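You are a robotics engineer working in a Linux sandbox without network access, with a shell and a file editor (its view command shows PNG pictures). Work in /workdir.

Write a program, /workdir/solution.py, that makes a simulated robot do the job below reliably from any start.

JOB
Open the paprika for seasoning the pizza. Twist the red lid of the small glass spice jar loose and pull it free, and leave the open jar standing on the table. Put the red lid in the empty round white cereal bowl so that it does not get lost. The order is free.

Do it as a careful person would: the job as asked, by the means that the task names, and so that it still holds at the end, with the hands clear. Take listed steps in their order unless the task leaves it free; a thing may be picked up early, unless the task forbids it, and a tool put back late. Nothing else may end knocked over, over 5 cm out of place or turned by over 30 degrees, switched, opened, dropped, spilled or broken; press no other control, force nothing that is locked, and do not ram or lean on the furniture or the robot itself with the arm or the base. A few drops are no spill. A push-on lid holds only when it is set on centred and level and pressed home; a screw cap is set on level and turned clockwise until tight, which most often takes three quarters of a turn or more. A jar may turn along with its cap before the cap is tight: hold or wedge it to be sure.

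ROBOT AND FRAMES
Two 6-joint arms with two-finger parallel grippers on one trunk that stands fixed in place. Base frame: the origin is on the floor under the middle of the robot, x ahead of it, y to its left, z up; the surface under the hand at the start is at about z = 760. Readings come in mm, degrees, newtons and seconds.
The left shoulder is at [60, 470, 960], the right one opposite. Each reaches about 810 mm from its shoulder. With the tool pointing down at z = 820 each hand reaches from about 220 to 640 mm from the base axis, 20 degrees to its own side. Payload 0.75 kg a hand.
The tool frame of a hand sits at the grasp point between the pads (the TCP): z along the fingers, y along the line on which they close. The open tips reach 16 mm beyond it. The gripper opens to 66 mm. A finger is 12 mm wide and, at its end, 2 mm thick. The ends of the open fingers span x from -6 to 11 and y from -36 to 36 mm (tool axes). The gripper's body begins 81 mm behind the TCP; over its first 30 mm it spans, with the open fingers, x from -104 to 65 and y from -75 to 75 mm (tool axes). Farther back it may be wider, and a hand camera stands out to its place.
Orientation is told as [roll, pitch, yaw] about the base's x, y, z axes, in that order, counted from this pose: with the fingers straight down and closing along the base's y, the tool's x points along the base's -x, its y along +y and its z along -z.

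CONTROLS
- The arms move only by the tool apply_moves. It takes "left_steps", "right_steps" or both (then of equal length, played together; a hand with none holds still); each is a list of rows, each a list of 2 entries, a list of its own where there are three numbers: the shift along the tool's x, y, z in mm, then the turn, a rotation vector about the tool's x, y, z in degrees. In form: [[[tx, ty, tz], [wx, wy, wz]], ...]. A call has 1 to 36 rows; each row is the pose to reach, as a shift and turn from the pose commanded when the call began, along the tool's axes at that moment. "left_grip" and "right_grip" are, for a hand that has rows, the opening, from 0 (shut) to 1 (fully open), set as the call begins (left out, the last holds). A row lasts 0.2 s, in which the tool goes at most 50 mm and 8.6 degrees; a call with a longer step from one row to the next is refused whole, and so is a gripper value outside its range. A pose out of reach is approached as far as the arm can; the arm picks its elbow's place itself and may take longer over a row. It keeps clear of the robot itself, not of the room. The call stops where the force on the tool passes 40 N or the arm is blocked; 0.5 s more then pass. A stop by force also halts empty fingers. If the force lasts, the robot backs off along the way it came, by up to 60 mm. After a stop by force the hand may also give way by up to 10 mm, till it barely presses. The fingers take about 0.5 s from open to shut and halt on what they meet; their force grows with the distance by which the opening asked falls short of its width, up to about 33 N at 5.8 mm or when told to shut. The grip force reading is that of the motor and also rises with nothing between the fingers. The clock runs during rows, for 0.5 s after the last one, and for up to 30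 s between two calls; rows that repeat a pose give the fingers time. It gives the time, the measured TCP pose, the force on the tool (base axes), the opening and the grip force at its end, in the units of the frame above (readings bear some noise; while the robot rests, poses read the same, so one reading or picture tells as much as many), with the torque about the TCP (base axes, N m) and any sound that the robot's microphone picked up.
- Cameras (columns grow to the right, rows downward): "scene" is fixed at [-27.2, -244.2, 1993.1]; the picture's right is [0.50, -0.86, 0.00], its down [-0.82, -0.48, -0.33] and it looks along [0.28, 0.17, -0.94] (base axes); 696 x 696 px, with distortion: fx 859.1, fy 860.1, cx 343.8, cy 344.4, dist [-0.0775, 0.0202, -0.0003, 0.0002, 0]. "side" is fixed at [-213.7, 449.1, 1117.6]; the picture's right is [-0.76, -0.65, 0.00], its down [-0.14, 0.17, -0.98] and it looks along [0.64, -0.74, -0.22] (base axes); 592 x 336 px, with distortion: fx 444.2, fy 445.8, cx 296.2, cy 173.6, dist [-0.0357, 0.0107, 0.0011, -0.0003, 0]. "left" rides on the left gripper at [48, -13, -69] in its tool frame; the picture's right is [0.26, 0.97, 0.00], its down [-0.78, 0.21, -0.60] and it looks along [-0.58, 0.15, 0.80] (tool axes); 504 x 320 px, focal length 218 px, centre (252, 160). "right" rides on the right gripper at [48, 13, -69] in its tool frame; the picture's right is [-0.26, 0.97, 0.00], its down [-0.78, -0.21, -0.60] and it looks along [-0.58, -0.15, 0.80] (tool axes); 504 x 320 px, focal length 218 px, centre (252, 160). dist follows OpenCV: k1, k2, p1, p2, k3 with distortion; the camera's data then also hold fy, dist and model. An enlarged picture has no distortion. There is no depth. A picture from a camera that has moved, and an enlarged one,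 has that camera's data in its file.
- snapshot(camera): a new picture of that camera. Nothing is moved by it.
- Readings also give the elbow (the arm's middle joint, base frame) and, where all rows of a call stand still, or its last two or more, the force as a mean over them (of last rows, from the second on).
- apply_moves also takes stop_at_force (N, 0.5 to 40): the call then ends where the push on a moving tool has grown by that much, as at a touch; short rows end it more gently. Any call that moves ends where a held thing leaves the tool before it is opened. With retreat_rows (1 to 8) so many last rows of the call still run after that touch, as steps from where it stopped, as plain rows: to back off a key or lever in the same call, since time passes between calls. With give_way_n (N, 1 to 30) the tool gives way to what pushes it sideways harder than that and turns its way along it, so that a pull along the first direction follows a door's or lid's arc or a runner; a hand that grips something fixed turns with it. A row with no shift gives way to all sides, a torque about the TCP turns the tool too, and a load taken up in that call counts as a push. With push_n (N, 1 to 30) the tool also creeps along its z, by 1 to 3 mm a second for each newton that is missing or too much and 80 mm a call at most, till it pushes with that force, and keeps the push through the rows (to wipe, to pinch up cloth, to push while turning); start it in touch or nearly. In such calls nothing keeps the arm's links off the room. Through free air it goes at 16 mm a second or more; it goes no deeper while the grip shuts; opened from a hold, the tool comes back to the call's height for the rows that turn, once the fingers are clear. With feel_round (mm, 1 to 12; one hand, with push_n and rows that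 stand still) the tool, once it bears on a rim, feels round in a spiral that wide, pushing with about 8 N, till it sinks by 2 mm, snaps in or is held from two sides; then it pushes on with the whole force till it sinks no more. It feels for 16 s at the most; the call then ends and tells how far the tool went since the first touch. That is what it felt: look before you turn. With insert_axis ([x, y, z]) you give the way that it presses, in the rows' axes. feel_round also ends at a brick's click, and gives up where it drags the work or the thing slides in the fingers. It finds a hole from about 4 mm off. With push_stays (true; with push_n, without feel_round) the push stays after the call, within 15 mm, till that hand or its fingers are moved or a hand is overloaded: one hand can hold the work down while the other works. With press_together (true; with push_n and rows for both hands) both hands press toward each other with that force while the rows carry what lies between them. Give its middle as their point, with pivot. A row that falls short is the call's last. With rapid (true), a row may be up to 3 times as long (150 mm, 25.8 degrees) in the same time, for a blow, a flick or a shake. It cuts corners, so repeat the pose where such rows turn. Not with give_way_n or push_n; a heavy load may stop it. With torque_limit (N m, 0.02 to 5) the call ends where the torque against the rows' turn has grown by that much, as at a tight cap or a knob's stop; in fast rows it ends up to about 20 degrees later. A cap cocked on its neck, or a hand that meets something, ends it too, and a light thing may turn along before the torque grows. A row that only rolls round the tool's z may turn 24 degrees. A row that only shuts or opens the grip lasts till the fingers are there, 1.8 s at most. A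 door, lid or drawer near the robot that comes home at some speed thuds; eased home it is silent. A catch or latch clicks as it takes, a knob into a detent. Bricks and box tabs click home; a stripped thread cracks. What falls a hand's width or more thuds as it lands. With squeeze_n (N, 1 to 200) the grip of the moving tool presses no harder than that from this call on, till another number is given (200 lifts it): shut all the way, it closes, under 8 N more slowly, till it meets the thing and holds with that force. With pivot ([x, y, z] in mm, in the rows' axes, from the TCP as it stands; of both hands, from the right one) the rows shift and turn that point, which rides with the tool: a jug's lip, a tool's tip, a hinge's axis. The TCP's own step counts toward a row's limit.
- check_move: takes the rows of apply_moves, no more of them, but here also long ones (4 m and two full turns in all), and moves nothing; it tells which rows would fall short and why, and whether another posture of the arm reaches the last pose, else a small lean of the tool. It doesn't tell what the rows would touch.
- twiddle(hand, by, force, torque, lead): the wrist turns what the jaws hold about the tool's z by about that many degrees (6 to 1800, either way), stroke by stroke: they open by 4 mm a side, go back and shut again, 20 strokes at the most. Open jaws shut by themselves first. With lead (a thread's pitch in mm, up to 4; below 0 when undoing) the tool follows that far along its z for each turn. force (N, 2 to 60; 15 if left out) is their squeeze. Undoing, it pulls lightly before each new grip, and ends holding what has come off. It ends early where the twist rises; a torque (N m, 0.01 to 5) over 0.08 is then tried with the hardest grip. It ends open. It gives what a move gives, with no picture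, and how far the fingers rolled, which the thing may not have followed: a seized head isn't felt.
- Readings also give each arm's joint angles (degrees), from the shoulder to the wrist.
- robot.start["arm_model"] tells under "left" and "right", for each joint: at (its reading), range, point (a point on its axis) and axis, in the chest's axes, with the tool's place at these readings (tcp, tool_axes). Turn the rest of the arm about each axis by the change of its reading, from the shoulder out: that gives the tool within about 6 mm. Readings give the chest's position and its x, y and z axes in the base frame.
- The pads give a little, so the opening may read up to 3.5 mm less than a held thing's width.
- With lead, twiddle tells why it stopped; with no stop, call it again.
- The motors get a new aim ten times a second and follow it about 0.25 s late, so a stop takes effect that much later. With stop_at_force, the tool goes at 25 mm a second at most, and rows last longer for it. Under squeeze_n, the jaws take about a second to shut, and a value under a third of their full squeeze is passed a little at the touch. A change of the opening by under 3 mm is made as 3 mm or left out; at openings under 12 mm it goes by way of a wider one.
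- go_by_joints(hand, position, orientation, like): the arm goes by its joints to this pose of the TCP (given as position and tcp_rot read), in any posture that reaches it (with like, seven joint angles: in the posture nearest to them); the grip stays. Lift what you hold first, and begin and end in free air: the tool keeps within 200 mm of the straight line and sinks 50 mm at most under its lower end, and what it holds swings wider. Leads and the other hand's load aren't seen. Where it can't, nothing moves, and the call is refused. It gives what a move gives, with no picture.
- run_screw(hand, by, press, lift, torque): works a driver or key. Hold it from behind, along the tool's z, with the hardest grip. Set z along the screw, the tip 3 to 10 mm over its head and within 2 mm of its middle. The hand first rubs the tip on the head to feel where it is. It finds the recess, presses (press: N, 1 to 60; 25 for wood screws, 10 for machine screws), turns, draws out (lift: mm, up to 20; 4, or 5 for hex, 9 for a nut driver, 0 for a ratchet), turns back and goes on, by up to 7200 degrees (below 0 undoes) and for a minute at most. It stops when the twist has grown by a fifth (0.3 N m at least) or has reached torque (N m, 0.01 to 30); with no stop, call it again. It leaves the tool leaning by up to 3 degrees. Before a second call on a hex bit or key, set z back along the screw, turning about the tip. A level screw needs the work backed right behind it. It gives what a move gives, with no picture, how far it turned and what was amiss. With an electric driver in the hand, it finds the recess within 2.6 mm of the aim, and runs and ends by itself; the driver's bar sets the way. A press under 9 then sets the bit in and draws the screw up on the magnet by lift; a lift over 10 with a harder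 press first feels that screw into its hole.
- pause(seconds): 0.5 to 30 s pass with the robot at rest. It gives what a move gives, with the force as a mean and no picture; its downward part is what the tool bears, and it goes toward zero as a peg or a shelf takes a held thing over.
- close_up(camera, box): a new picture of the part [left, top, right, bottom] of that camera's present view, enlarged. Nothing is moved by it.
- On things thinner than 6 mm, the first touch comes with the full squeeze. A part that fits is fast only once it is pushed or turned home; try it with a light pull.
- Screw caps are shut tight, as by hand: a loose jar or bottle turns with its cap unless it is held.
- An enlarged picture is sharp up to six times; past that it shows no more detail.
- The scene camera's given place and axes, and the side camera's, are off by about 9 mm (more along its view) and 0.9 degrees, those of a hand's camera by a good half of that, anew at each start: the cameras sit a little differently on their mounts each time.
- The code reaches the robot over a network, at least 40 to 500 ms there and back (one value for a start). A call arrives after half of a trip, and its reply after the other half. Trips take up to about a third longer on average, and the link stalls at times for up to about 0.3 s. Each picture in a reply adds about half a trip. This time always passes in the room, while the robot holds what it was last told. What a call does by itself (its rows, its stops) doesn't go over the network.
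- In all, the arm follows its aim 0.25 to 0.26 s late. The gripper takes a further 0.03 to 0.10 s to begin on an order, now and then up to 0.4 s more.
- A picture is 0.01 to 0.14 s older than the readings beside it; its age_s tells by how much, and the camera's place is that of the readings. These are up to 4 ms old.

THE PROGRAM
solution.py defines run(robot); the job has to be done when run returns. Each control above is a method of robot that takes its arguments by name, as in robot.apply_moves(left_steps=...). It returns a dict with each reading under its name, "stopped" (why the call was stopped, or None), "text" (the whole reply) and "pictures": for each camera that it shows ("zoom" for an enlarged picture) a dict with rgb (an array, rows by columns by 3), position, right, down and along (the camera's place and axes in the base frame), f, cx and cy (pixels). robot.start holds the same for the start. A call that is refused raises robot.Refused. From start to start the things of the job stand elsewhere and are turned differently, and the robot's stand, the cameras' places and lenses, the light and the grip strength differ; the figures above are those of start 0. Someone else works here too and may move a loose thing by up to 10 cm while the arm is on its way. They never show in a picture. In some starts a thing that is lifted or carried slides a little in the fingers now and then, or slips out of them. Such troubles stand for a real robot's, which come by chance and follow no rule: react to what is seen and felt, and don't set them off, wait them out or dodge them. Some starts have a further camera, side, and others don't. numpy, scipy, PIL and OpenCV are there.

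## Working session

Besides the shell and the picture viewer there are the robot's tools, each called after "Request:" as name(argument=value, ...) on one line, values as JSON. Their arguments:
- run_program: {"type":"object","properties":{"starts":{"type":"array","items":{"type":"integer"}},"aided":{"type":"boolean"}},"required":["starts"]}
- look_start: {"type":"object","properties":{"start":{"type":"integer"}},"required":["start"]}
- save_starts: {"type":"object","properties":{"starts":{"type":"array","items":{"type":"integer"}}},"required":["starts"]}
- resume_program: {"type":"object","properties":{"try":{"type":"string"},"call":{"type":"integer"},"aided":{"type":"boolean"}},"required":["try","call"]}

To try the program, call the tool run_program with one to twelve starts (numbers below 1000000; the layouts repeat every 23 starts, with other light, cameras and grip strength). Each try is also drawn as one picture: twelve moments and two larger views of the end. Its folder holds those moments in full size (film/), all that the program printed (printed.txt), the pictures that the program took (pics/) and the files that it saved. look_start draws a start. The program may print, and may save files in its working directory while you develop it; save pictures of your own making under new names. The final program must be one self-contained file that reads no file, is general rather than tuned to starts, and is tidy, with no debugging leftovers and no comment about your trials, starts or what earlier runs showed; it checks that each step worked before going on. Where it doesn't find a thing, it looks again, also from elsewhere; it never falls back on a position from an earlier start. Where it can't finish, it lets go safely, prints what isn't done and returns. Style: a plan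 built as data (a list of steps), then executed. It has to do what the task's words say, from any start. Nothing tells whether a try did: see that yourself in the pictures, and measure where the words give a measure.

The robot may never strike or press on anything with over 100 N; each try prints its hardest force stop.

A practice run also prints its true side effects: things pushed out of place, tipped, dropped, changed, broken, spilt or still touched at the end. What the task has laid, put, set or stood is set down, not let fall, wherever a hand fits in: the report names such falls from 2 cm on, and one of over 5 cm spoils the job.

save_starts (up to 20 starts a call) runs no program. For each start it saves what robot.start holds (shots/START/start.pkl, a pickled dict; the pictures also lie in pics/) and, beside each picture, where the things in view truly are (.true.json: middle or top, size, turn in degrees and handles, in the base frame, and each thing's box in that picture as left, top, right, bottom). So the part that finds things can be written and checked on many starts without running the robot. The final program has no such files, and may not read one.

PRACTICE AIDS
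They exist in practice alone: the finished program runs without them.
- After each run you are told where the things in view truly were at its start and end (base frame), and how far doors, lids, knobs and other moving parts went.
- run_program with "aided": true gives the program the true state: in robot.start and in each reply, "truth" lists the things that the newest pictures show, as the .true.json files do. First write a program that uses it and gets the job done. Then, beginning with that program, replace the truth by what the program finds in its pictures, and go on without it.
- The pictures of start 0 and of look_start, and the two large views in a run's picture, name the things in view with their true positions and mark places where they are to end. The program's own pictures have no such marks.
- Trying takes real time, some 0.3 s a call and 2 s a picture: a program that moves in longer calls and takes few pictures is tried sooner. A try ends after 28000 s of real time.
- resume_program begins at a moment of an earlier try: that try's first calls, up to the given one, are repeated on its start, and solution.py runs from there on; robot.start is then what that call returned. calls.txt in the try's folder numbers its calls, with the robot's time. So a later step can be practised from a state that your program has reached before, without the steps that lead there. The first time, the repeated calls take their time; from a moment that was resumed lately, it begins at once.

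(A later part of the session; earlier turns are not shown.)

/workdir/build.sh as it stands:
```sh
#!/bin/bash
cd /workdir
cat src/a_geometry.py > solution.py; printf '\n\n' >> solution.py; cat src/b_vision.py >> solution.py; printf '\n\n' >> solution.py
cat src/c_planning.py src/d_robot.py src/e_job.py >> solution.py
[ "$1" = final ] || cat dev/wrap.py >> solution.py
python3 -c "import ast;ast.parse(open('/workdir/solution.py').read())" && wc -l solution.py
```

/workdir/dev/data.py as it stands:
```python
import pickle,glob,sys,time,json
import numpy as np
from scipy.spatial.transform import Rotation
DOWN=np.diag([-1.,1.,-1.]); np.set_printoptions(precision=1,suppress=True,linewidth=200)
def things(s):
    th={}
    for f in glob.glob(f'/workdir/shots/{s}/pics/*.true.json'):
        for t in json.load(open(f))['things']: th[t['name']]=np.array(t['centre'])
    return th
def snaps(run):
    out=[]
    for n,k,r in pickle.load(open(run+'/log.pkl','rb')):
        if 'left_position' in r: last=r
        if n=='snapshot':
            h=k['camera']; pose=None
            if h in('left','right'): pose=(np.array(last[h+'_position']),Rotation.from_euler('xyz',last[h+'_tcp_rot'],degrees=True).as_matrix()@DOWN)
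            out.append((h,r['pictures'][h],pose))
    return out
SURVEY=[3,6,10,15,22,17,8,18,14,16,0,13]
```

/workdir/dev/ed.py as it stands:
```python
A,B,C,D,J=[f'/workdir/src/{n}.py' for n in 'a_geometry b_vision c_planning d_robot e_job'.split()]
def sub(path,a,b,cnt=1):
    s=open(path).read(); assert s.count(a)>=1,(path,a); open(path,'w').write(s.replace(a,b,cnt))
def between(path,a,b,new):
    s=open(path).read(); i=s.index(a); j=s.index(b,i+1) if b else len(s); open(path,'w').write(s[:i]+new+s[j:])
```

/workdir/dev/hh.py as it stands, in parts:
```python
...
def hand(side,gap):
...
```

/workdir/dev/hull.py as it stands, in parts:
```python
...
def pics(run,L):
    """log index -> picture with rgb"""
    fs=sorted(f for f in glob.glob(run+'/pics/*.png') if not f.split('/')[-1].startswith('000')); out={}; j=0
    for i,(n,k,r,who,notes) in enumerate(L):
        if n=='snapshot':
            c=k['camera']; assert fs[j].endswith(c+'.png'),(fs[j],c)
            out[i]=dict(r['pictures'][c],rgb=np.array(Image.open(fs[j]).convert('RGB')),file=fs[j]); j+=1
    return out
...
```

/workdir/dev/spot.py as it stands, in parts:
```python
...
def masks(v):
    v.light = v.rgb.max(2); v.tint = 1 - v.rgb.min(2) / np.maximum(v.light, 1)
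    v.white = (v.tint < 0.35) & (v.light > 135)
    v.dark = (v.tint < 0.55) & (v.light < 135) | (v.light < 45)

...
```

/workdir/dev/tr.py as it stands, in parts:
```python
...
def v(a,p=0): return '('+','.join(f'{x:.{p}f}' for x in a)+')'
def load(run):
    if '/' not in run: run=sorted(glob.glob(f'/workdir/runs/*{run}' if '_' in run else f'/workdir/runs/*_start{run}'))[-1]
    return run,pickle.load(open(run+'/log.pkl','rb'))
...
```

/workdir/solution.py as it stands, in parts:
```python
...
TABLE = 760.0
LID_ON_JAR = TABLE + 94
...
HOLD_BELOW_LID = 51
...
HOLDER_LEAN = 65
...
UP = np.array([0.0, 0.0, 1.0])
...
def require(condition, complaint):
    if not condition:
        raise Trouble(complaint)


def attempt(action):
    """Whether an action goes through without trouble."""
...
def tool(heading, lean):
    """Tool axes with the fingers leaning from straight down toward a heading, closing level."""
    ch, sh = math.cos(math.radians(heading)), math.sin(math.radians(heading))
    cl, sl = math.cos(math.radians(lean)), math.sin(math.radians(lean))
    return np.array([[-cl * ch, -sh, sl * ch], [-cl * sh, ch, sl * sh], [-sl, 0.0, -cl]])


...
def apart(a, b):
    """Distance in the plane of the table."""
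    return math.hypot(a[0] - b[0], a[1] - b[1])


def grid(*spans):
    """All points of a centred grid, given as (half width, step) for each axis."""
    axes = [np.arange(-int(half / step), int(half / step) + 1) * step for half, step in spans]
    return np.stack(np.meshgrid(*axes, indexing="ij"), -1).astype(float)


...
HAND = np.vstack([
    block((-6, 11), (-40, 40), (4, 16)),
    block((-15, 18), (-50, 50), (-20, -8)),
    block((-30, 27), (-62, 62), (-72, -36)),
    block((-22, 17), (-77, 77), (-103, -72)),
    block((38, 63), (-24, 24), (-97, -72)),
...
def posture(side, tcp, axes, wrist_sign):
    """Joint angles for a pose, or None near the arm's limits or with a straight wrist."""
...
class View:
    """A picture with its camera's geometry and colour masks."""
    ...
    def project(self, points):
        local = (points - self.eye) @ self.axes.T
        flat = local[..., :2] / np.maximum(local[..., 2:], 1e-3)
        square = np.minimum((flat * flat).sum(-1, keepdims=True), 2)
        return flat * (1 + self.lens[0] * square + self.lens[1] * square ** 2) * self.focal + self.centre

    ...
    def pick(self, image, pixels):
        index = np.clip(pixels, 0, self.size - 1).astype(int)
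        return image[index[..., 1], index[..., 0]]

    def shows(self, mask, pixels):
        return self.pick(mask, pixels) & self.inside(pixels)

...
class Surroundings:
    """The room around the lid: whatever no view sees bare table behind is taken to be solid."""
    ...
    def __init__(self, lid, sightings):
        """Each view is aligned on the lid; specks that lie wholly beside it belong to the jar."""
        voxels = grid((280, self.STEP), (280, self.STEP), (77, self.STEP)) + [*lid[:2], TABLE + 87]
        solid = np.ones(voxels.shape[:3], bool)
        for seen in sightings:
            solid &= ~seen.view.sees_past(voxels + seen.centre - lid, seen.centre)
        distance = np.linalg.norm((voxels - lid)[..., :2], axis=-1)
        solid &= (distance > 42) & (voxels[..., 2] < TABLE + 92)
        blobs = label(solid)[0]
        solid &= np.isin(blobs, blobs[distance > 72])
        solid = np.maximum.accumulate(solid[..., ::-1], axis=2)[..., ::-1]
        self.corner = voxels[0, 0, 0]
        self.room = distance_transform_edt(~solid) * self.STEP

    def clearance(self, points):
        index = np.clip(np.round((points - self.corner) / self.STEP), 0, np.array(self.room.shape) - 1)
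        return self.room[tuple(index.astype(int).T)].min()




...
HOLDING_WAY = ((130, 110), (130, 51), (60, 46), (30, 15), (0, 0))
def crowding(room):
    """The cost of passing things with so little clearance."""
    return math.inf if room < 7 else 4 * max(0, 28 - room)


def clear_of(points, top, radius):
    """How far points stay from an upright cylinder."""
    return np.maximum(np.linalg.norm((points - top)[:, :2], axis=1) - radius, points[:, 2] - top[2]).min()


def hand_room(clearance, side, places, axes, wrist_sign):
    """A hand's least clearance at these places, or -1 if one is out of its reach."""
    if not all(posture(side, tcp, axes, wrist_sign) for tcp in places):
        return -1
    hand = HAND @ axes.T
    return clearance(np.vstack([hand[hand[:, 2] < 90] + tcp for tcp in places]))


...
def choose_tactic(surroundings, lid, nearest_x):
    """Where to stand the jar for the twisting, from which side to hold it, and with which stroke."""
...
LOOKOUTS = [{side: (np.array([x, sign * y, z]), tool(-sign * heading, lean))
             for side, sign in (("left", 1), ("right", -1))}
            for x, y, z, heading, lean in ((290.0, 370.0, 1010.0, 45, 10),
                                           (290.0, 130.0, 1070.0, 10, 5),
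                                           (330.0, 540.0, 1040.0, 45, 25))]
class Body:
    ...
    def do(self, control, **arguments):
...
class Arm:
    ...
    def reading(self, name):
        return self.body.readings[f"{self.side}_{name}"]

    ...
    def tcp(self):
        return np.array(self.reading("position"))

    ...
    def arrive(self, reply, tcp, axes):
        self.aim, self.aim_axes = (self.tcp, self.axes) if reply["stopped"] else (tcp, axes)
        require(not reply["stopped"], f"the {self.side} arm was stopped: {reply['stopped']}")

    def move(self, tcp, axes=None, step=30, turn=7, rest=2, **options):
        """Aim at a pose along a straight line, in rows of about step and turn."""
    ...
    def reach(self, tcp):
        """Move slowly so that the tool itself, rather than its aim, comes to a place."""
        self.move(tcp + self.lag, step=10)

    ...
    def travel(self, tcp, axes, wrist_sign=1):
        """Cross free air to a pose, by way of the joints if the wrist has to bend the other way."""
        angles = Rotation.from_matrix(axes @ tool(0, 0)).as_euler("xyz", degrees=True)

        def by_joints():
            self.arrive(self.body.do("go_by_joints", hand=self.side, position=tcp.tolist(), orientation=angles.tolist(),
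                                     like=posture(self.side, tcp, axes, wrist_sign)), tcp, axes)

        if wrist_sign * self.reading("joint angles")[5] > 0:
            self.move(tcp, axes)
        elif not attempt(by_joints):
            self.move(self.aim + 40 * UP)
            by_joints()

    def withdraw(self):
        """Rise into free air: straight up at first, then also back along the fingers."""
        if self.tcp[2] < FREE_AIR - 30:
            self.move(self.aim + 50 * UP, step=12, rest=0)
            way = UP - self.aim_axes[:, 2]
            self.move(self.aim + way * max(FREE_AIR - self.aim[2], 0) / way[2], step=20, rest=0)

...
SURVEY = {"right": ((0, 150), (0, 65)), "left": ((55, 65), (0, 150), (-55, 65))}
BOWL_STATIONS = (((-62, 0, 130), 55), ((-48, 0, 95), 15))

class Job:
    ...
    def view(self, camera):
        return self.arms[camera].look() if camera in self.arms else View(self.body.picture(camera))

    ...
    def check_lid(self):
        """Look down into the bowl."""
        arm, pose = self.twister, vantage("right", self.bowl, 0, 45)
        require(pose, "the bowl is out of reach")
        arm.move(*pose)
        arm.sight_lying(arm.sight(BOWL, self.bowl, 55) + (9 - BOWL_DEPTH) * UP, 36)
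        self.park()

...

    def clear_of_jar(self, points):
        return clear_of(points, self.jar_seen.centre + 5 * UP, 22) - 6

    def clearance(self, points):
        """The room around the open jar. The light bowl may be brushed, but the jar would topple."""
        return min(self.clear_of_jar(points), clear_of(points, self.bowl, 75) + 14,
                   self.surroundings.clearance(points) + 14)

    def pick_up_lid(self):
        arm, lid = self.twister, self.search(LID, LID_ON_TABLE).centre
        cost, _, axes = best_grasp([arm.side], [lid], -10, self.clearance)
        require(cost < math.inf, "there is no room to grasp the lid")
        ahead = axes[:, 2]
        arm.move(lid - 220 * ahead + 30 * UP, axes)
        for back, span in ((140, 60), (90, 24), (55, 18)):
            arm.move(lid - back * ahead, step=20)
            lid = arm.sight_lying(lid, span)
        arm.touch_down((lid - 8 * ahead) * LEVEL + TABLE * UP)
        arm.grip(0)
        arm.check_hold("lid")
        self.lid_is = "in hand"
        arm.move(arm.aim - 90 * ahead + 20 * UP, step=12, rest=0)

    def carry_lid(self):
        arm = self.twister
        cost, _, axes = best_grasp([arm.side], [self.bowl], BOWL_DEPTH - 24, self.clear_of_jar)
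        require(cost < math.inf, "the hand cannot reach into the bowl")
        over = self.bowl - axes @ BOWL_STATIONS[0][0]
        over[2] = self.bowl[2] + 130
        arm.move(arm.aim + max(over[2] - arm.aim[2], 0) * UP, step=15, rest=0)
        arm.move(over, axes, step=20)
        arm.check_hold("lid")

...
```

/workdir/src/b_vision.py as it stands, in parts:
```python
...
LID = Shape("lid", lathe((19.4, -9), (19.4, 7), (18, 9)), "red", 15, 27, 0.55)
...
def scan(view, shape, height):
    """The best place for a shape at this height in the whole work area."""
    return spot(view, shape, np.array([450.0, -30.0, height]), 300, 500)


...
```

View /workdir/runs/019_start124/film.png

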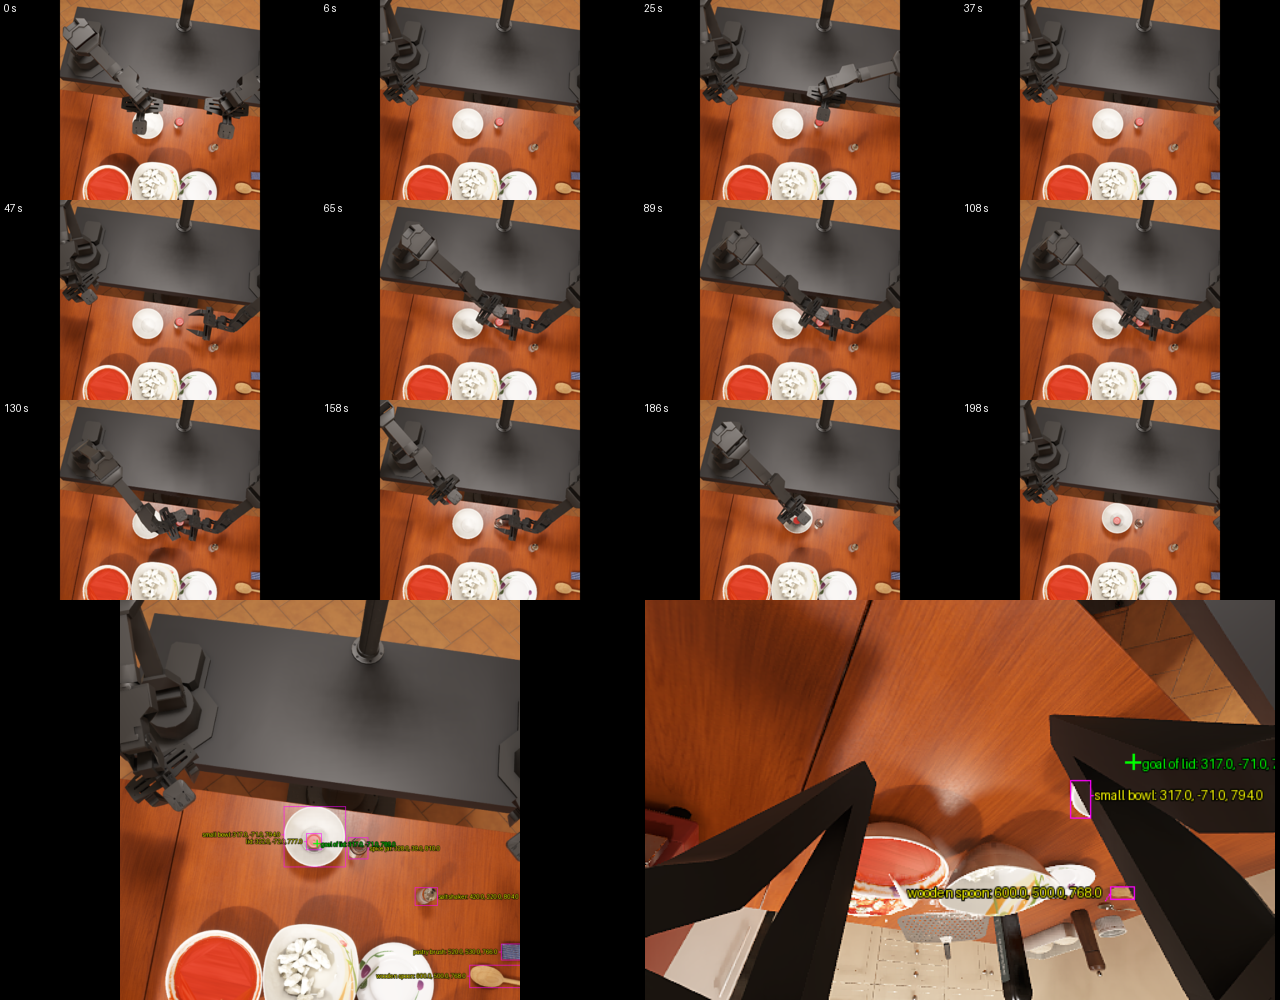

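```bash
cd /workdir && python3 - <<'E'
exec(open('/workdir/dev/ed.py').read())
sub(J,"(((-62, 0, 130), 55), ((-48, 0, 95), 15))","(((-60, 0, 130), 55), ((-46, 0, 95), 20), ((-34, 0, 70), 15))")
between(D,"        angles = Rotation.from_matrix(axes @ tool(0, 0))","    def withdraw",'''        angles = Rotation.from_matrix(axes @ tool(0, 0)).as_euler("xyz", degrees=True)
        like = posture(self.side, tcp, axes, wrist_sign)
        require(like, f"the {self.side} arm cannot reach its place")

        def by_joints():
            reply = self.body.do("go_by_joints", hand=self.side, position=tcp.tolist(),
                                 orientation=angles.tolist(), like=like)
            self.arrive(reply, tcp, axes)

        if wrist_sign * self.reading("joint angles")[5] > 0:
            self.move(tcp, axes)
        elif not attempt(by_joints):
            self.move(self.aim + 40 * UP)
            by_joints()

''')
E
./build.sh; cat > dev/synth.py <<'E'
import sys,time; from multiprocessing import Pool
exec(open('/workdir/solution.py').read().split('# ---- development')[0])
def world(lid,things,grow):
    s=Surroundings.__new__(Surroundings)
    vox=grid((280,7),(280,7),(77,7))+[*lid[:2],TABLE+87]; solid=np.zeros(vox.shape[:3],bool)
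    for (x,y,r,h) in things: solid|=(np.hypot(vox[...,0]-x,vox[...,1]-y)<r+grow)&(vox[...,2]<TABLE+min(h+grow,92))
    solid&=np.linalg.norm((vox-lid)[...,:2],axis=-1)>42
    s.corner=vox[0,0,0]; s.room=distance_transform_edt(~solid)*7; return s
def case(seed):
    g=np.random.default_rng(seed)
    while True:
        jar=np.array([g.uniform(320,505),g.uniform(-45,180),LID_ON_JAR]); bowl=np.array([g.uniform(320,520),g.uniform(-330,-25)])
        sh=np.array([420+50*g.choice(3,p=[.45,.45,.1]),170+50*g.choice(5,p=[.2,.25,.3,.2,.05])])
        sq=sh+[214,-255]; pl=sh+[216,-52]
        if apart(jar,bowl)>133 and apart(jar,sh)>85 and apart(jar,sq)>175 and apart(bowl,sq)>190 and apart(jar,pl)>130: break
    S=world(jar,[(*bowl,75,68),(*sh,20,88),(*sq,105,88),(*pl,90,20),(sq[0],sq[1]-220,110,70)],GROW)
    try: t=choose_tactic(S,jar,min(jar[0]-15,bowl[0]-40)); return seed,t.cost,jar,bowl,sh
    except Trouble: return seed,math.inf,jar,bowl,sh
GROW=float(sys.argv[1])
if __name__=='__main__':
    print([posture(s,*l[s],1) is not None for l in LOOKOUTS for s in l])
    R=Pool().map(case,range(int(sys.argv[2]))); c=np.array([r[1] for r in R])
    print('infeasible',np.isinf(c).mean(),np.percentile(np.minimum(c,999),[25,50,75,90,95]).round())
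    for r in R:
        if r[1]==math.inf: print(r[0],r[2][:2].round(),r[3].round(),r[4])
E
nproc; time python3 dev/synth.py 8 160
```

```text
961 solution.py
2
[True, True, True, True, True, True]
infeasible 0.0 [12. 40. 51. 62. 69.]
real	0m37.442s
user	1m9.005s
sys	0m0.498s
```

```bash
cd /workdir && time python3 dev/synth.py 20 300; python3 - <<'E'
import pickle,glob,numpy as np,collections
d=collections.defaultdict(list)
for run in sorted(glob.glob('/workdir/runs/01[4-9]_*')+glob.glob('/workdir/runs/02*_*')):
    try: L=pickle.load(open(run+'/log.pkl','rb'))
    except Exception: continue
    c=[t[3] for l in L for t in l[4].get('choose_tactic',[])]
    if c: d[int(run.split('start')[-1])%23].append(round(c[0]))
for k in sorted(d): print(k,d[k])
E
```

```text
[True, True, True, True, True, True]
infeasible 0.013333333333333334 [ 13.  41.  52.  82. 123.]
50 [466. 143.] [430. -33.] [420 270]
165 [406.  85.] [474. -43.] [470 170]
170 [466. 171.] [492. -36.] [420 370]
174 [490. 142.] [ 505. -204.] [420 270]
0 [2, 2]
1 [10, 25, 13, 10]
2 [39, 39]
3 [233, 184]
4 [59, 56, 56, 56]
5 [0, 0]
6 [266, 237, 154]
7 [58, 106]
8 [34, 34, 55]
9 [2, 0]
10 [52, 49]
11 [40, 38]
12 [57, 54]
13 [40, 57]
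14 [48, 49]
15 [136, 136, 89]
16 [76, 76, 60, 76, 61]
17 [249, 97]
18 [28, 28, 28, 28, 28]
19 [39, 43, 41, 39, 39]
20 [20, 22, 22, 22, 20]
21 [29, 29, 28, 29, 22]
22 [267, 181]
real	1m11.668s
user	2m19.469s
sys	0m0.823s
```

```bash
cd /workdir && cat > dev/margin.py <<'E'
import sys,pickle,glob
exec(open('/workdir/solution.py').read().split('# ---- development')[0])
from PIL import Image
tiles=[]
for name in sys.argv[1:]:
    L=pickle.load(open(glob.glob(f'/workdir/runs/*start{name}')[-1]+'/log.pkl','rb'))
    t=[t for l in L for t in l[4].get('choose_tactic',[])][0]
    bowl=[s[1] for l in L for s in l[4].get('spot',[]) if s[0]=='bowl'][0]
    S=Surroundings.__new__(Surroundings); S.corner=t[0]; S.room=t[1].astype(float); lid=t[2]
    res=[]
    for thr in (7,7.5,10,14.5):
        crowding=lambda room,thr=thr: math.inf if room<thr else 4*max(0,28-room)
        try: res.append(round(choose_tactic(S,lid,min(lid[0]-15,bowl[0]-40)).cost))
        except Trouble: res.append('inf')
    print(name,res,t[4][:2],t[5])
    h=(S.room==0).sum(2); im=cv2.applyColorMap((h*19).astype(np.uint8),cv2.COLORMAP_VIRIDIS)[...,::-1].copy(); im=cv2.resize(im,None,fx=4,fy=4,interpolation=cv2.INTER_NEAREST)
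    P=lambda p:tuple((((p[:2]-S.corner[:2])/7+.5)*4).astype(int)[::-1].tolist())
    cv2.circle(im,P(lid),12,(255,0,0)); cv2.circle(im,P(lid+t[4]),12,(255,255,255)); cv2.circle(im,P(bowl),43,(255,128,0)); im=im[::-1,::-1].copy(); cv2.putText(im,name,(3,14),0,.5,(255,0,0),2); tiles.append(im)
while len(tiles)%4: tiles.append(tiles[0]*0)
Image.fromarray(np.vstack([np.hstack(tiles[i:i+4]) for i in range(0,len(tiles),4)])).save('/workdir/pics/margin.png')
E
python3 dev/margin.py 95 118 98 121 144 109 114 137
```

```text
95 [233, 'inf', 'inf', 'inf'] [-100.  -80.] -50
118 [184, 210, 'inf', 'inf'] [-120. -100.] -60
98 [266, 'inf', 'inf', 'inf'] [ -20. -120.] -80
121 [237, 'inf', 'inf', 'inf'] [-160.    0.] -80
144 [154, 154, 154, 154] [-180.  -20.] -80
109 [249, 'inf', 'inf', 'inf'] [-20.  60.] -70
114 [267, 'inf', 'inf', 'inf'] [-160.  -60.] -90
137 [181, 'inf', 'inf', 'inf'] [-180.  -80.] -90
```

View /workdir/pics/margin.png

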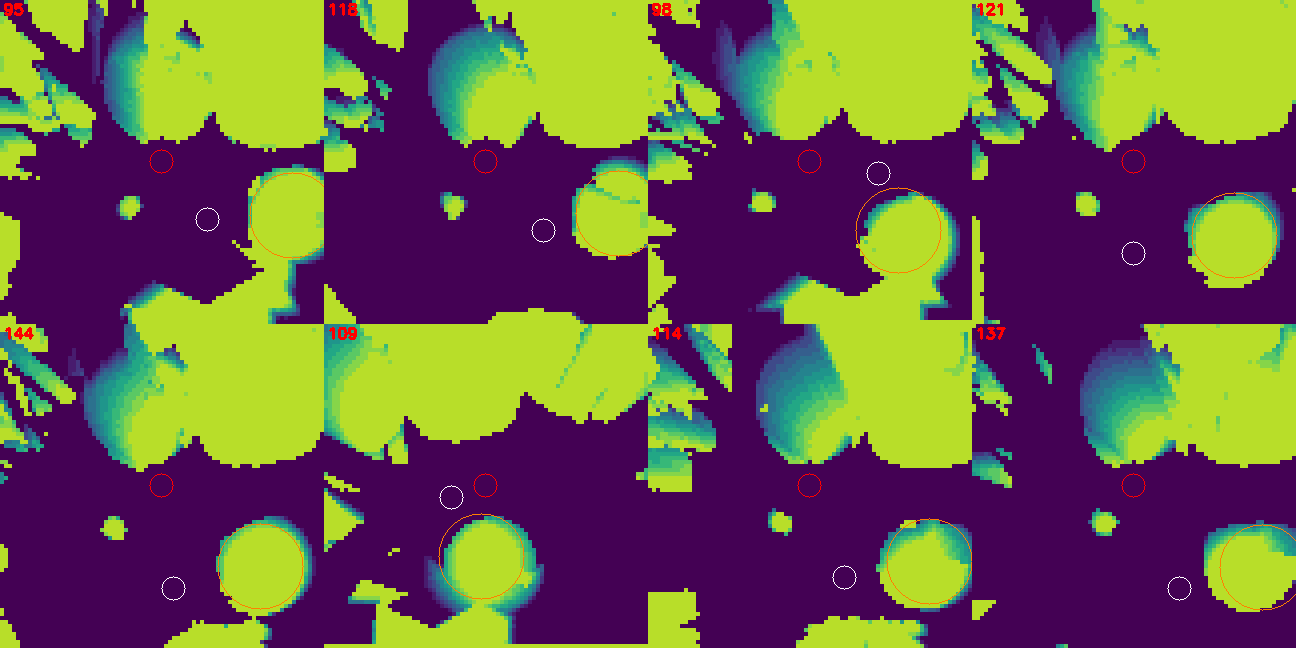

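```bash
cd /workdir && python3 - <<'E'
exec(open('/workdir/dev/ed.py').read())
sub(B,"self.room = distance_transform_edt(~solid) * self.STEP","self.room = (distance_transform_edt(~solid) - distance_transform_edt(solid)) * self.STEP")
sub(B,'''    def clearance(self, points):
''','''    def clearance(self, points):
        """The least distance from the points to anything solid; negative within it."""
''')
sub(C,'''    """The cost of passing things with so little clearance."""
    return math.inf if room < 7 else 4 * max(0, 28 - room)''','''    """The cost of passing things so closely. They are mapped larger than they are, so a graze is the last resort."""
    return math.inf if room < -10 else 4 * max(0, 28 - room) + 300 * (room < 4)''')
sub(C,'''at these places, or -1 if one is out of its reach."""''','''at these places; there is none if one of them is out of its reach."""''')
sub(C,"        return -1\n","        return -math.inf\n")
between(J,"    def clear_of_jar","    def pick_up_lid",'''    def clearance(self, points):
        """The room around the open jar, which topples easily and so gets the widest berth."""
        return min(clear_of(points, self.jar_seen.centre + 5 * UP, 22) - 23, clear_of(points, self.bowl, 75),
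                   self.surroundings.clearance(points) + 14)

''')
sub(J,"BOWL_DEPTH - 24, self.clear_of_jar)","BOWL_DEPTH - 24, lambda points: math.inf)")
sub(J,'"the hand cannot reach into the bowl"','"the bowl is out of reach"')
sub('/workdir/dev/synth.py',"s.room=distance_transform_edt(~solid)*7","s.room=(distance_transform_edt(~solid)-distance_transform_edt(solid))*7")
E
./build.sh; cat > dev/margin2.py <<'E'
import sys,pickle,glob,time
exec(open('/workdir/solution.py').read().split('# ---- development')[0])
from scipy.ndimage import binary_dilation
for name in sys.argv[1:]:
    L=pickle.load(open(glob.glob(f'/workdir/runs/*start{name}')[-1]+'/log.pkl','rb'))
    t=[t for l in L for t in l[4].get('choose_tactic',[])][0]
    bowl=[s[1] for l in L for s in l[4].get('spot',[]) if s[0]=='bowl'][0]
    S=Surroundings.__new__(Surroundings); S.corner=t[0]; lid=t[2]; res=[]
    far=np.linalg.norm((grid((280,7),(280,7),(77,7)))[...,:2],axis=-1)>42
    for grow in (0,1,2):
        solid=t[1]<=0
        if grow: solid=binary_dilation(solid,np.ones((3,3,1)),iterations=grow)&far
        S.room=(distance_transform_edt(~solid)-distance_transform_edt(solid))*7; t0=time.time()
        try:
            o=choose_tactic(S,lid,min(lid[0]-15,bowl[0]-40)); res.append(f"{o.cost:.0f} {o.shift[:2]} h{o.heading} {o.carry and (o.carry.side,round(o.carry.cost))} {time.time()-t0:.0f}s")
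        except Trouble: res.append('inf')
    print(name,t[4][:2],t[5],'|',' | '.join(res))
E
python3 dev/margin2.py 95 118 98 121 144 109 114 137 130 122
```

```text
959 solution.py
95 [-100.  -80.] -50 | 233 [-100.  -80.] h-50 ('left', 75) 1s | 644 [-100.  -80.] h-50 ('left', 118) 1s | 1016 [ -80. -100.] h-60 ('left', 501) 0s
118 [-120. -100.] -60 | 184 [-120. -100.] h-60 ('left', 92) 1s | 250 [-120.  -80.] h-50 ('left', 95) 1s | 982 [-120.  -80.] h-50 ('left', 471) 1s
98 [ -20. -120.] -80 | 266 [ -20. -120.] h-80 ('left', 104) 0s | 636 [-20. -80.] h-80 ('left', 108) 1s | 675 [ -20. -100.] h-80 ('left', 156) 0s
121 [-160.    0.] -80 | 237 [-160.    0.] h-80 ('left', 58) 1s | 622 [-160.  -20.] h-80 ('left', 98) 1s | 1006 [ -20. -100.] h-80 ('left', 491) 1s
144 [-180.  -20.] -80 | 154 [-180.  -20.] h-80 ('left', 45) 1s | 210 [-180.  -20.] h-80 ('left', 68) 1s | 285 [-180.    0.] h-80 ('left', 111) 1s
109 [-20.  60.] -70 | 249 [-20.  60.] h-70 ('right', 100) 1s | 596 [ 0. 20.] h-80 ('right', 101) 1s | inf
114 [-160.  -60.] -90 | 267 [-160.  -60.] h-90 ('left', 98) 1s | 701 [-160.  -80.] h-100 ('left', 536) 1s | inf
137 [-180.  -80.] -90 | 181 [-180.  -80.] h-90 ('left', 104) 1s | 597 [-180.  -80.] h-80 ('left', 496) 1s | 667 [-180.  -60.] h-80 ('left', 552) 1s
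130 [-120. -100.] -90 | 89 [-120. -100.] h-90 ('left', 33) 1s | 167 [-120. -100.] h-90 ('left', 83) 1s | 230 [ -60. -100.] h-70 ('left', 82) 1s
122 [-20. -40.] -90 | 106 [-20. -40.] h-90 ('left', 5) 0s | 165 [-20. -40.] h-90 ('left', 28) 1s | 211 [-20. -40.] h-90 ('left', 54) 0s
```

```bash
cd /workdir && cat > dev/bind.py <<'E'
import sys,pickle,glob,time
exec(open('/workdir/solution.py').read().split('# ---- development')[0])
from PIL import Image
from scipy.spatial import cKDTree
tiles=[]
for name in sys.argv[1:]:
    L=pickle.load(open(glob.glob(f'/workdir/runs/*start{name}')[-1]+'/log.pkl','rb'))
    t=[t for l in L for t in l[4].get('choose_tactic',[])][0]
    corner,room,lid,cost,shift,heading,stroke,carry=t
    pts=np.argwhere(room<=0)*7+corner; tree=cKDTree(pts)
    axes=tool(heading,HOLDER_LEAN); hand=HAND@axes.T; hand=hand[hand[:,2]<90]; out=[]; allp=[]
    for back,up in HOLDING_WAY:
        p=hand+lid+shift-back*axes[:,2]+(up-HOLD_BELOW_LID)*UP; d,i=tree.query(p); k=d.argmin(); out.append(f"{d[k]:.0f}@{tuple(pts[i[k]].round().astype(int).tolist())}"); allp.append(p)
    print(name,(lid+shift)[:2].round(),heading,stroke,*out[1:])
    h=(room<=0).sum(2); im=cv2.applyColorMap((h*19).astype(np.uint8),cv2.COLORMAP_VIRIDIS)[...,::-1].copy(); im=cv2.resize(im,None,fx=4,fy=4,interpolation=cv2.INTER_NEAREST)
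    P=lambda p:tuple((((p[:2]-corner[:2])/7+.5)*4).astype(int)[::-1].tolist())
    for p in np.vstack(allp):
        if p[2]<TABLE+100: cv2.circle(im,P(p),1,(255,120,255),-1)
    cv2.circle(im,P(lid),12,(255,0,0)); cv2.circle(im,P(lid+shift),12,(255,255,255)); im=im[::-1,::-1].copy(); cv2.putText(im,name,(3,14),0,.5,(255,0,0),2); tiles.append(im)
while len(tiles)%4: tiles.append(tiles[0]*0)
Image.fromarray(np.vstack([np.hstack(tiles[i:i+4]) for i in range(0,len(tiles),4)])).save('/workdir/pics/margin.png')
E
python3 dev/bind.py 95 118 98 121 144 109 114 137
```

```text
95 [405.  35.] -50 (20.0, 38, 70, 40) 35@(253, 178, 847) 26@(274, 122, 833) 9@(267, 73, 847) 10@(281, 108, 840)
118 [384.  15.] -60 (0.0, 38, 60, 60) 60@(231, 101, 847) 43@(238, 87, 847) 19@(238, 87, 847) 26@(420, 157, 833)
98 [472.  17.] -80 (24.75925381771063, 38, 40, 40) 35@(422, 221, 847) 29@(422, 207, 847) 9@(534, 144, 847) 6@(415, 18, 798)
121 [331. 137.] -80 (34.40212859052859, 45, 40, 50) 57@(316, 403, 847) 35@(400, 214, 847) 19@(400, 207, 840) 5@(400, 207, 847)
144 [312. 116.] -80 (21.762955955749135, 38, 40, 60) 72@(219, 388, 847) 49@(401, 220, 847) 31@(401, 220, 847) 24@(226, 115, 847)
109 [473.  23.] -70 (23.5, 45, 50, 40) 35@(423, 229, 847) 11@(430, 187, 847) 8@(381, 117, 847) 8@(430, 187, 847)
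114 [331. 119.] -90 (23.773495524774944, 45, 40, 60) 55@(302, 382, 847) 28@(414, 221, 847) 7@(414, 221, 847) 5@(407, 221, 826)
137 [311.  99.] -90 (11.170072721544926, 38, 50, 60) 69@(414, 242, 847) 49@(414, 221, 847) 27@(414, 221, 847) 29@(407, 221, 826)
```

View /workdir/pics/margin.png

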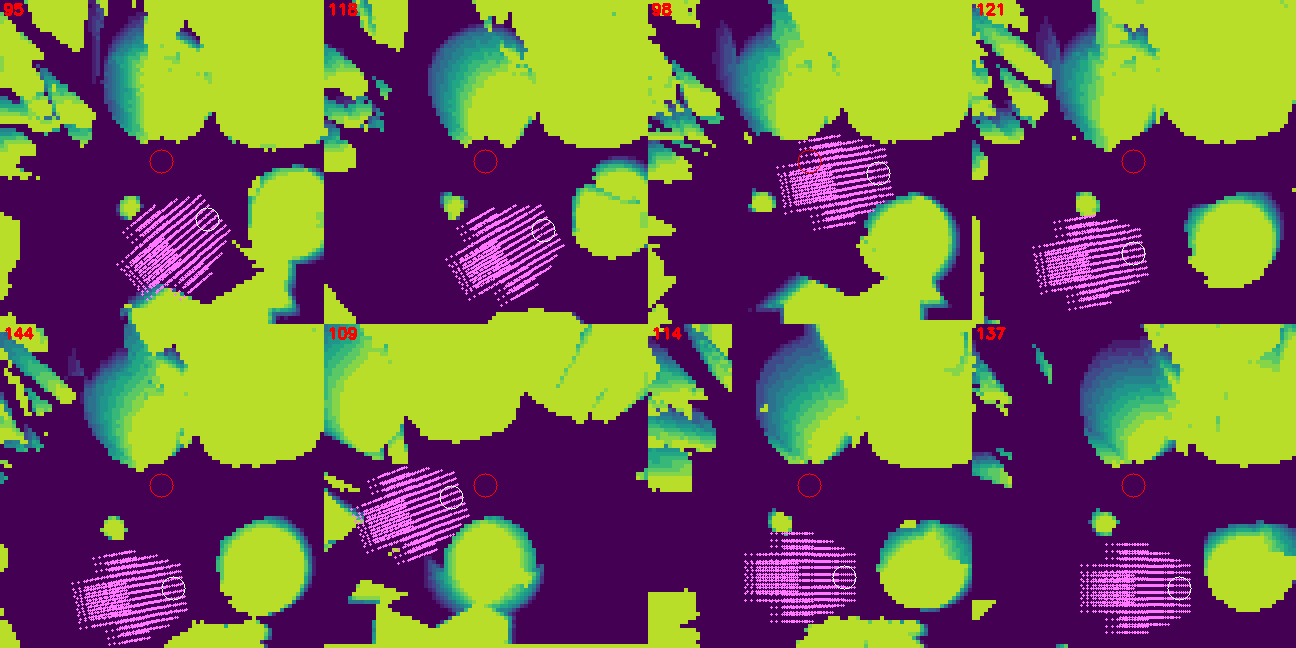

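```bash
cd /workdir && cat dev/hull.py | head -30; python3 - <<'E'
import sys,pickle,glob
exec(open('/workdir/solution.py').read().split('# ---- development')[0])
from PIL import Image
tiles=[[],[]]
for name in (95,98,109,114):
    run=glob.glob(f'/workdir/runs/*start{name}')[-1]; L=pickle.load(open(run+'/log.pkl','rb'))
    fs=sorted(f for f in glob.glob(run+'/pics/*.png') if not f.split('/')[-1].startswith('000'))
    r=[l for l in L if l[0]=='snapshot'][0]; im=np.array(Image.open(fs[0]).convert('RGB')); v=View(dict(r[2]['pictures']['scene'],rgb=im))
    g=grid((280,1.5),(280,1.5),(0,1))[::-1,::-1,0]+[380,80,TABLE]; px=v.project(g)
    a=v.pick(im,px).copy(); m=v.shows(v.masks['wood'],px); b=a.copy(); b[m]=b[m]*0.4+[0,120,0]
    for x in (200,250,300,350): cv2.line(a,(0,int((660-x)/1.5)),(30,int((660-x)/1.5)),(255,255,0)); cv2.putText(a,str(x),(32,int((660-x)/1.5)+4),0,.4,(255,255,0))
    tiles[0].append(a); tiles[1].append(b)
Image.fromarray(np.vstack([np.hstack(t) for t in tiles])).save('pics/edge.png')
E
```

```text
import sys,glob,pickle,json,cv2
for f in 'a_geometry b_vision c_planning'.split(): exec(open(f'/workdir/src/{f}.py').read())
exec(open('/workdir/dev/data.py').read())
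sys.path.insert(0,'/workdir/dev')
from tr import load,true,v
from PIL import Image
def pics(run,L):
    """log index -> picture with rgb"""
    fs=sorted(f for f in glob.glob(run+'/pics/*.png') if not f.split('/')[-1].startswith('000')); out={}; j=0
    for i,(n,k,r,who,notes) in enumerate(L):
        if n=='snapshot':
            c=k['camera']; assert fs[j].endswith(c+'.png'),(fs[j],c)
            out[i]=dict(r['pictures'][c],rgb=np.array(Image.open(fs[j]).convert('RGB')),file=fs[j]); j+=1
    return out
def refit_view(pic,note):
    w=View(pic); w.eye,w.axes=note[5],note[6]; return w
def sightings(run,L):
    P=pics(run,L); out=[]; J=None
    for i,(n,k,r,who,notes) in enumerate(L):
        for f in notes.get('spot',[]):
            if f[0]=='lid' and J is None: J=f[1]; out=[(View(P[i]),J)]
        if who.endswith('survey.look') and n=='snapshot':
            if k['camera']=='scene': out.append((View(P[i]),J))
            elif 'fit_shape' in notes and notes['fit_shape'][0][4]>.55: f=notes['fit_shape'][0]; out.append((refit_view(P[i],f),f[3]))
        if 'choose_tactic' in notes: break
    return out
def draw(sur,th,T=None):
    h=(sur.room==0).sum(2); img=cv2.applyColorMap((h*21).astype(np.uint8),cv2.COLORMAP_HOT); img[h==0]=(90,70,70)
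    img=cv2.resize(img[::-1,::-1],None,fx=4,fy=4,interpolation=cv2.INTER_NEAREST); n=img.shape[0]
    def P(p): return (int(n-((p[1]-sur.corner[1])/7+.5)*4),int(n-((p[0]-sur.corner[0])/7+.5)*4))
```

View /workdir/pics/edge.png

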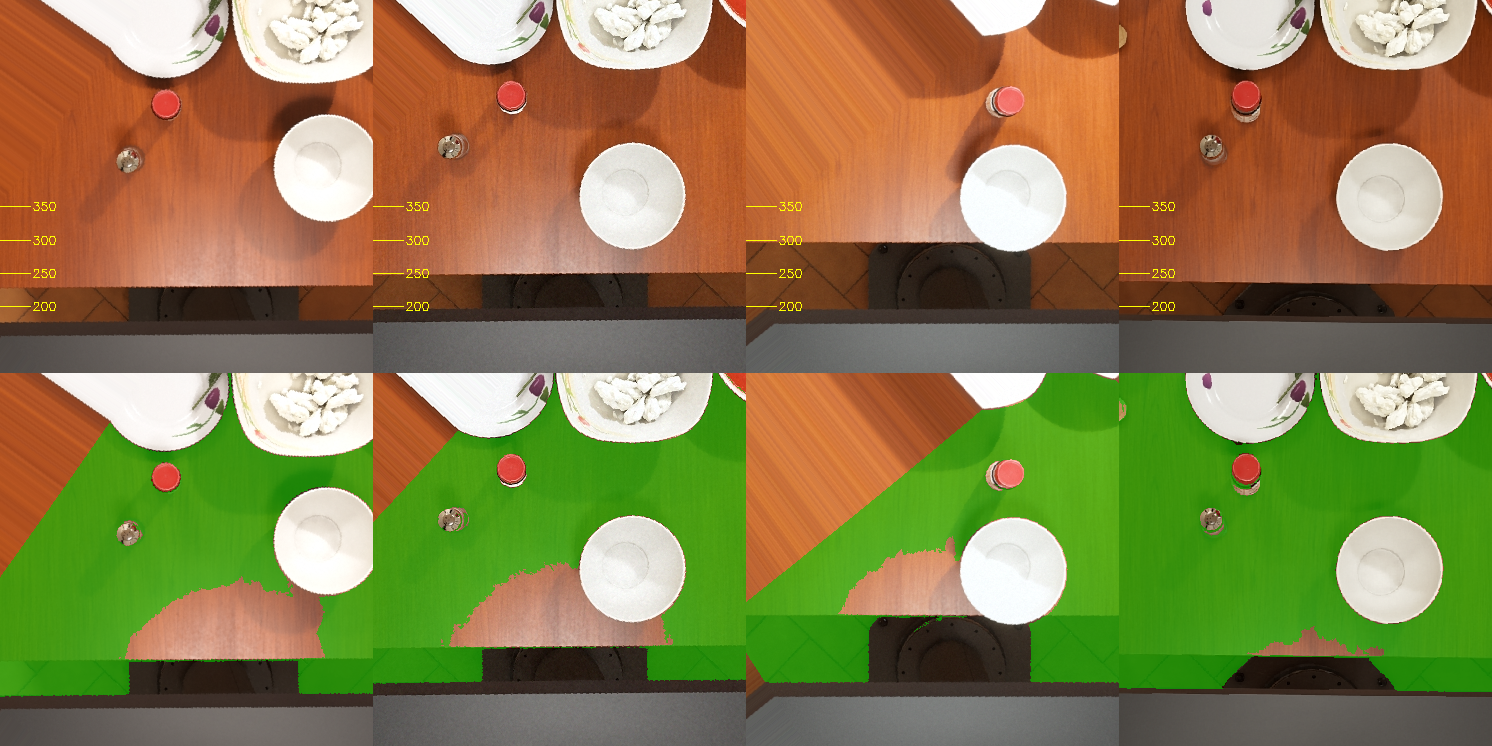

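```bash
cd /workdir && cat > dev/edge.py <<'E'
import sys,pickle,glob
exec(open('/workdir/solution.py').read().split('# ---- development')[0])
from PIL import Image
LAY={0:420,1:420,2:470,3:420,4:470,5:420,6:420,7:420,8:470,9:420,10:420,11:420,12:470,13:520,14:470,15:420,16:470,17:470,18:520,19:470,20:470,21:470,22:420}
JX=[364,338,425,499,445,325,490,441,379,324,371,458,432,418,372,452,477,488,421,385,363,367,487]
def profile(view,lid):
    area=grid((150,3),(240,6),(0,1))[:,:,0]+[lid[0]-180,0,TABLE]
    px=view.project(area); colour=np.log(view.pick(view.rgb,px)+10)
    change=np.linalg.norm(colour[4:]-colour[:-4],axis=-1)
    return area[2:-2,0,0],np.median(change,axis=1)
def firsts(prefixes):
    for run in sorted(sum((glob.glob(f'/workdir/runs/{p}*') for p in prefixes),[])):
        L=pickle.load(open(run+'/log.pkl','rb')); fs=sorted(f for f in glob.glob(run+'/pics/*.png') if not f.split('/')[-1].startswith('000')); j=0
        for n,k,r,who,notes in L:
            if n!='snapshot': continue
            f=fs[j]; j+=1
            s=[s for s in notes.get('spot',[]) if s[0]=='lid' and s[2]>0.88]
            if s and 'survey.search' in who:
                yield run,k['camera'],View(dict(r['pictures'][k['camera']],rgb=np.array(Image.open(f).convert('RGB')))),s[0][1]; break
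if __name__=='__main__':
    for run,cam,v,lid in firsts(['014','017','018','019','020']):
        s=int(run.split('start')[-1]); x,c=profile(v,lid); true=LAY[s%23]-180-JX[s%23]; x=x-lid[0]
        near=abs(x-true)<20; k=np.where(near,c,0).argmax()
        print(s,cam[:2],f'eye{v.eye[0]:.0f} true{true} peak {c[k]:.2f}@{x[k]-true:.0f} inner {c[x>true+25].max():.2f}',end=' | ' if s%2 else '\n')
E
python3 dev/edge.py
```

```text
46 sc eye300 true-124 peak 1.57@-14 inner 0.05
47 sc eye160 true-98 peak 0.89@-16 inner 0.05 | 48 sc eye555 true-135 peak 2.18@-12 inner 0.05
50 sc eye580 true-155 peak 2.29@-16 inner 0.07
51 sc eye238 true-85 peak 1.21@-17 inner 0.07 | 54 sc eye479 true-89 peak 1.38@-16 inner 0.05
55 sc eye141 true-84 peak 0.94@-15 inner 0.07 | 56 sc eye212 true-131 peak 1.01@-13 inner 0.08
58 sc eye547 true-142 peak 2.03@-11 inner 0.07
59 sc eye615 true-78 peak 2.03@-12 inner 0.04 | 60 sc eye521 true-82 peak 2.38@-14 inner 0.06
61 sc eye504 true-212 peak 2.40@-16 inner 0.07 | 100 sc eye312 true-89 peak 1.31@-19 inner 0.05
103 sc eye22 true-218 peak 0.93@-19 inner 0.07 | 108 sc eye-65 true-187 peak 0.95@-14 inner 0.05
109 sc eye459 true-198 peak 1.41@-12 inner 0.07 | 110 sc eye346 true-81 peak 0.88@-9 inner 0.06
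111 sc eye549 true-95 peak 1.90@-16 inner 0.04 | 112 sc eye321 true-73 peak 1.32@-14 inner 0.06
113 sc eye143 true-77 peak 0.84@-10 inner 0.07 | 114 sc eye303 true-247 peak 1.39@-14 inner 0.08
95 sc eye466 true-259 peak 2.00@-11 inner 0.08 | 98 sc eye445 true-250 peak 1.98@-5 inner 0.10
99 sc eye490 true-201 peak 1.85@-6 inner 0.06 | 61 sc eye504 true-212 peak 2.40@-13 inner 0.06 | 62 sc eye488 true-187 peak 2.15@-11 inner 0.05
64 sc eye431 true-81 peak 1.45@-15 inner 0.07
65 sc eye552 true-95 peak 1.92@-13 inner 0.04 | 66 sc eye272 true-73 peak 1.22@-14 inner 0.05
67 sc eye312 true-77 peak 1.26@-16 inner 0.06 | 70 sc eye555 true-98 peak 1.82@-13 inner 0.05
73 sc eye477 true-155 peak 2.49@-16 inner 0.08 | 115 sc eye84 true-124 peak 0.76@-11 inner 0.06 | 116 sc eye277 true-98 peak 1.11@-13 inner 0.06
117 sc eye510 true-135 peak 2.13@-12 inner 0.08 | 118 sc eye261 true-259 peak 1.41@-11 inner 0.08
119 sc eye544 true-155 peak 2.28@-13 inner 0.08 | 120 sc eye316 true-85 peak 1.83@-14 inner 0.08
121 sc eye78 true-250 peak 1.02@-8 inner 0.17 | 122 sc eye731 true-201 peak 2.14@-18 inner 0.06
123 sc eye326 true-89 peak 1.26@-16 inner 0.04 | 124 sc eye534 true-84 peak 2.27@-15 inner 0.04
125 sc eye61 true-131 peak 0.80@-10 inner 0.08 | 126 sc eye-150 true-218 peak 1.01@-7 inner 0.06
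127 sc eye639 true-142 peak 2.18@-17 inner 0.06 | 128 sc eye283 true-78 peak 0.55@-15 inner 0.07
129 sc eye649 true-82 peak 2.19@-14 inner 0.03 | 130 sc eye504 true-212 peak 2.14@-10 inner 0.07
131 sc eye418 true-187 peak 1.64@-17 inner 0.08 | 132 sc eye356 true-198 peak 1.45@-18 inner 0.08
133 sc eye646 true-81 peak 1.63@-12 inner 0.05 | 134 sc eye349 true-95 peak 1.29@-16 inner 0.06
135 sc eye501 true-73 peak 2.15@-14 inner 0.07 | 136 sc eye51 true-77 peak 1.13@-13 inner 0.05
137 sc eye102 true-247 peak 0.91@-17 inner 0.10 | 144 sc eye269 true-250 peak 1.35@-17 inner 0.12
```

```bash
cd /workdir && cat dev/data.py; cat > dev/edge2.py <<'E'
exec(open('/workdir/dev/edge.py').read().split("if __na"+"me__")[0])
def prof(view,lid,half,q):
    area=grid((150,3),(half,6),(0,1))[:,:,0]+[lid[0]-180,0,TABLE]
    colour=np.log(view.pick(view.rgb,view.project(area))+10)
    return area[2:-2,0,0]-lid[0],np.percentile(np.linalg.norm(colour[4:]-colour[:-4],axis=-1),q,axis=1)
C=[(int(run.split('start')[-1]),v,lid) for run,cam,v,lid in firsts(['014','017','018','019','020'])]
for half,q in ((240,50),(240,40),(180,50),(180,40),(150,50),(150,35)):
    P=[];I=[]
    for s,v,lid in C:
        x,c=prof(v,lid,half,q); true=LAY[s%23]-190-JX[s%23]; P.append(c[abs(x-true)<20].max()); I.append(c[x>true+25].max())
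    print(half,q,np.sort(P)[:4].round(2),np.sort(I)[-4:].round(2))
for s in range(40):
    st=pickle.load(open(f'/workdir/shots/{s}/start.pkl','rb'))
    if 'side' not in st['pictures']: continue
    v=View(st['pictures']['side']); fit=scan(v,LID,LID_ON_JAR)
    if fit.quality<0.88: print(s,'unseen',end='; '); continue
    x,c=prof(v,fit.centre,180,50); true=LAY[s%23]-190-JX[s%23]; e=x[c>0.3]
    print(s,'side',v.eye.round(),true,e.max() if len(e) else None,end='; ')
E
python3 dev/edge2.py
```

```text
import pickle,glob,sys,time,json
import numpy as np
from scipy.spatial.transform import Rotation
DOWN=np.diag([-1.,1.,-1.]); np.set_printoptions(precision=1,suppress=True,linewidth=200)
def things(s):
    th={}
    for f in glob.glob(f'/workdir/shots/{s}/pics/*.true.json'):
        for t in json.load(open(f))['things']: th[t['name']]=np.array(t['centre'])
    return th
def snaps(run):
    out=[]
    for n,k,r in pickle.load(open(run+'/log.pkl','rb')):
        if 'left_position' in r: last=r
        if n=='snapshot':
            h=k['camera']; pose=None
            if h in('left','right'): pose=(np.array(last[h+'_position']),Rotation.from_euler('xyz',last[h+'_tcp_rot'],degrees=True).as_matrix()@DOWN)
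            out.append((h,r['pictures'][h],pose))
    return out
SURVEY=[3,6,10,15,22,17,8,18,14,16,0,13]
240 50 [0.55 0.76 0.8  0.84] [0.1  0.1  0.12 0.17]
240 40 [0.53 0.71 0.72 0.75] [0.07 0.08 0.08 0.11]
180 50 [0.56 0.79 0.88 0.89] [0.1  0.11 0.12 0.24]
180 40 [0.54 0.74 0.75 0.78] [0.09 0.09 0.1  0.14]
150 50 [0.58 0.88 0.89 0.92] [0.12 0.14 0.17 0.37]
150 35 [0.53 0.76 0.76 0.77] [0.09 0.1  0.1  0.17]
0 side [-214.  449. 1118.] -134 -93.0; 1 side [ 252.  611. 1113.] -108 -108.0; 2 side [ 103. -719. 1210.] -145 -153.0; 3 side [1019. -203. 1207.] -269 -78.0; 4 side [ 729. -674. 1210.] -165 -156.0; 5 side [-232. -507. 1261.] -95 -81.0; 6 side [ 586.  643. 1173.] -260 -87.0; 7 side [1204. -487. 1317.] -211 -201.0; 8 side [-233.  526. 1091.] -99 -96.0; 9 side [  -30. -1079.  1129.] -94 -102.0; 10 side [ 753. -538. 1238.] -141 -135.0; 11 side [ 966. -210. 1141.] -228 -204.0; 12 side [ 610.  633. 1206.] -152 -150.0; 13 side [ 705.  627. 1142.] -88 -78.0; 14 side [ 999. -409. 1268.] -92 -75.0; 15 side [ 615.  639. 1199.] -222 -36.0; 16 side [ 768.  546. 1193.] -197 -189.0; 17 side [ 968.  -61. 1164.] -208 -198.0; 18 side [ 903. -637. 1270.] -91 -81.0; 19 side [ 760. -551. 1146.] -105 -96.0; 20 side [  50.  711. 1124.] -83 -90.0; 21 side [-210.  434. 1247.] -87 -102.0; 22 side [ 250.  706. 1219.] -257 -264.0; 23 side [-368.  822. 1230.] -134 -90.0; 24 side [ 334.  612. 1097.] -108 -105.0; 25 side [-184.  434. 1272.] -145 -132.0; 26 side [ 869. -484. 1194.] -269 -45.0; 27 side [ 746. -679. 1156.] -165 -156.0; 28 side [ 686.  528. 1204.] -95 -87.0; 29 side [ 911. -247. 1220.] -260 -39.0; 30 side [ 859.  460. 1218.] -211 -198.0; 31 side [-298.  453. 1176.] -99 -108.0; 32 side [ 204. -755. 1145.] -94 -96.0; 33 side [ 211. -722. 1261.] -141 -147.0; 34 side [ 792.  821. 1213.] -228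 -234.0; 35 side [ 577.  680. 1146.] -152 -144.0; 36 side [-156.  488. 1224.] -88 -78.0; 37 side [1123.  -56. 1157.] -92 -72.0; 38 side [ 278.  774. 1105.] -222 -225.0; 39 side [-243.  418. 1142.] -197 -213.0; 
```

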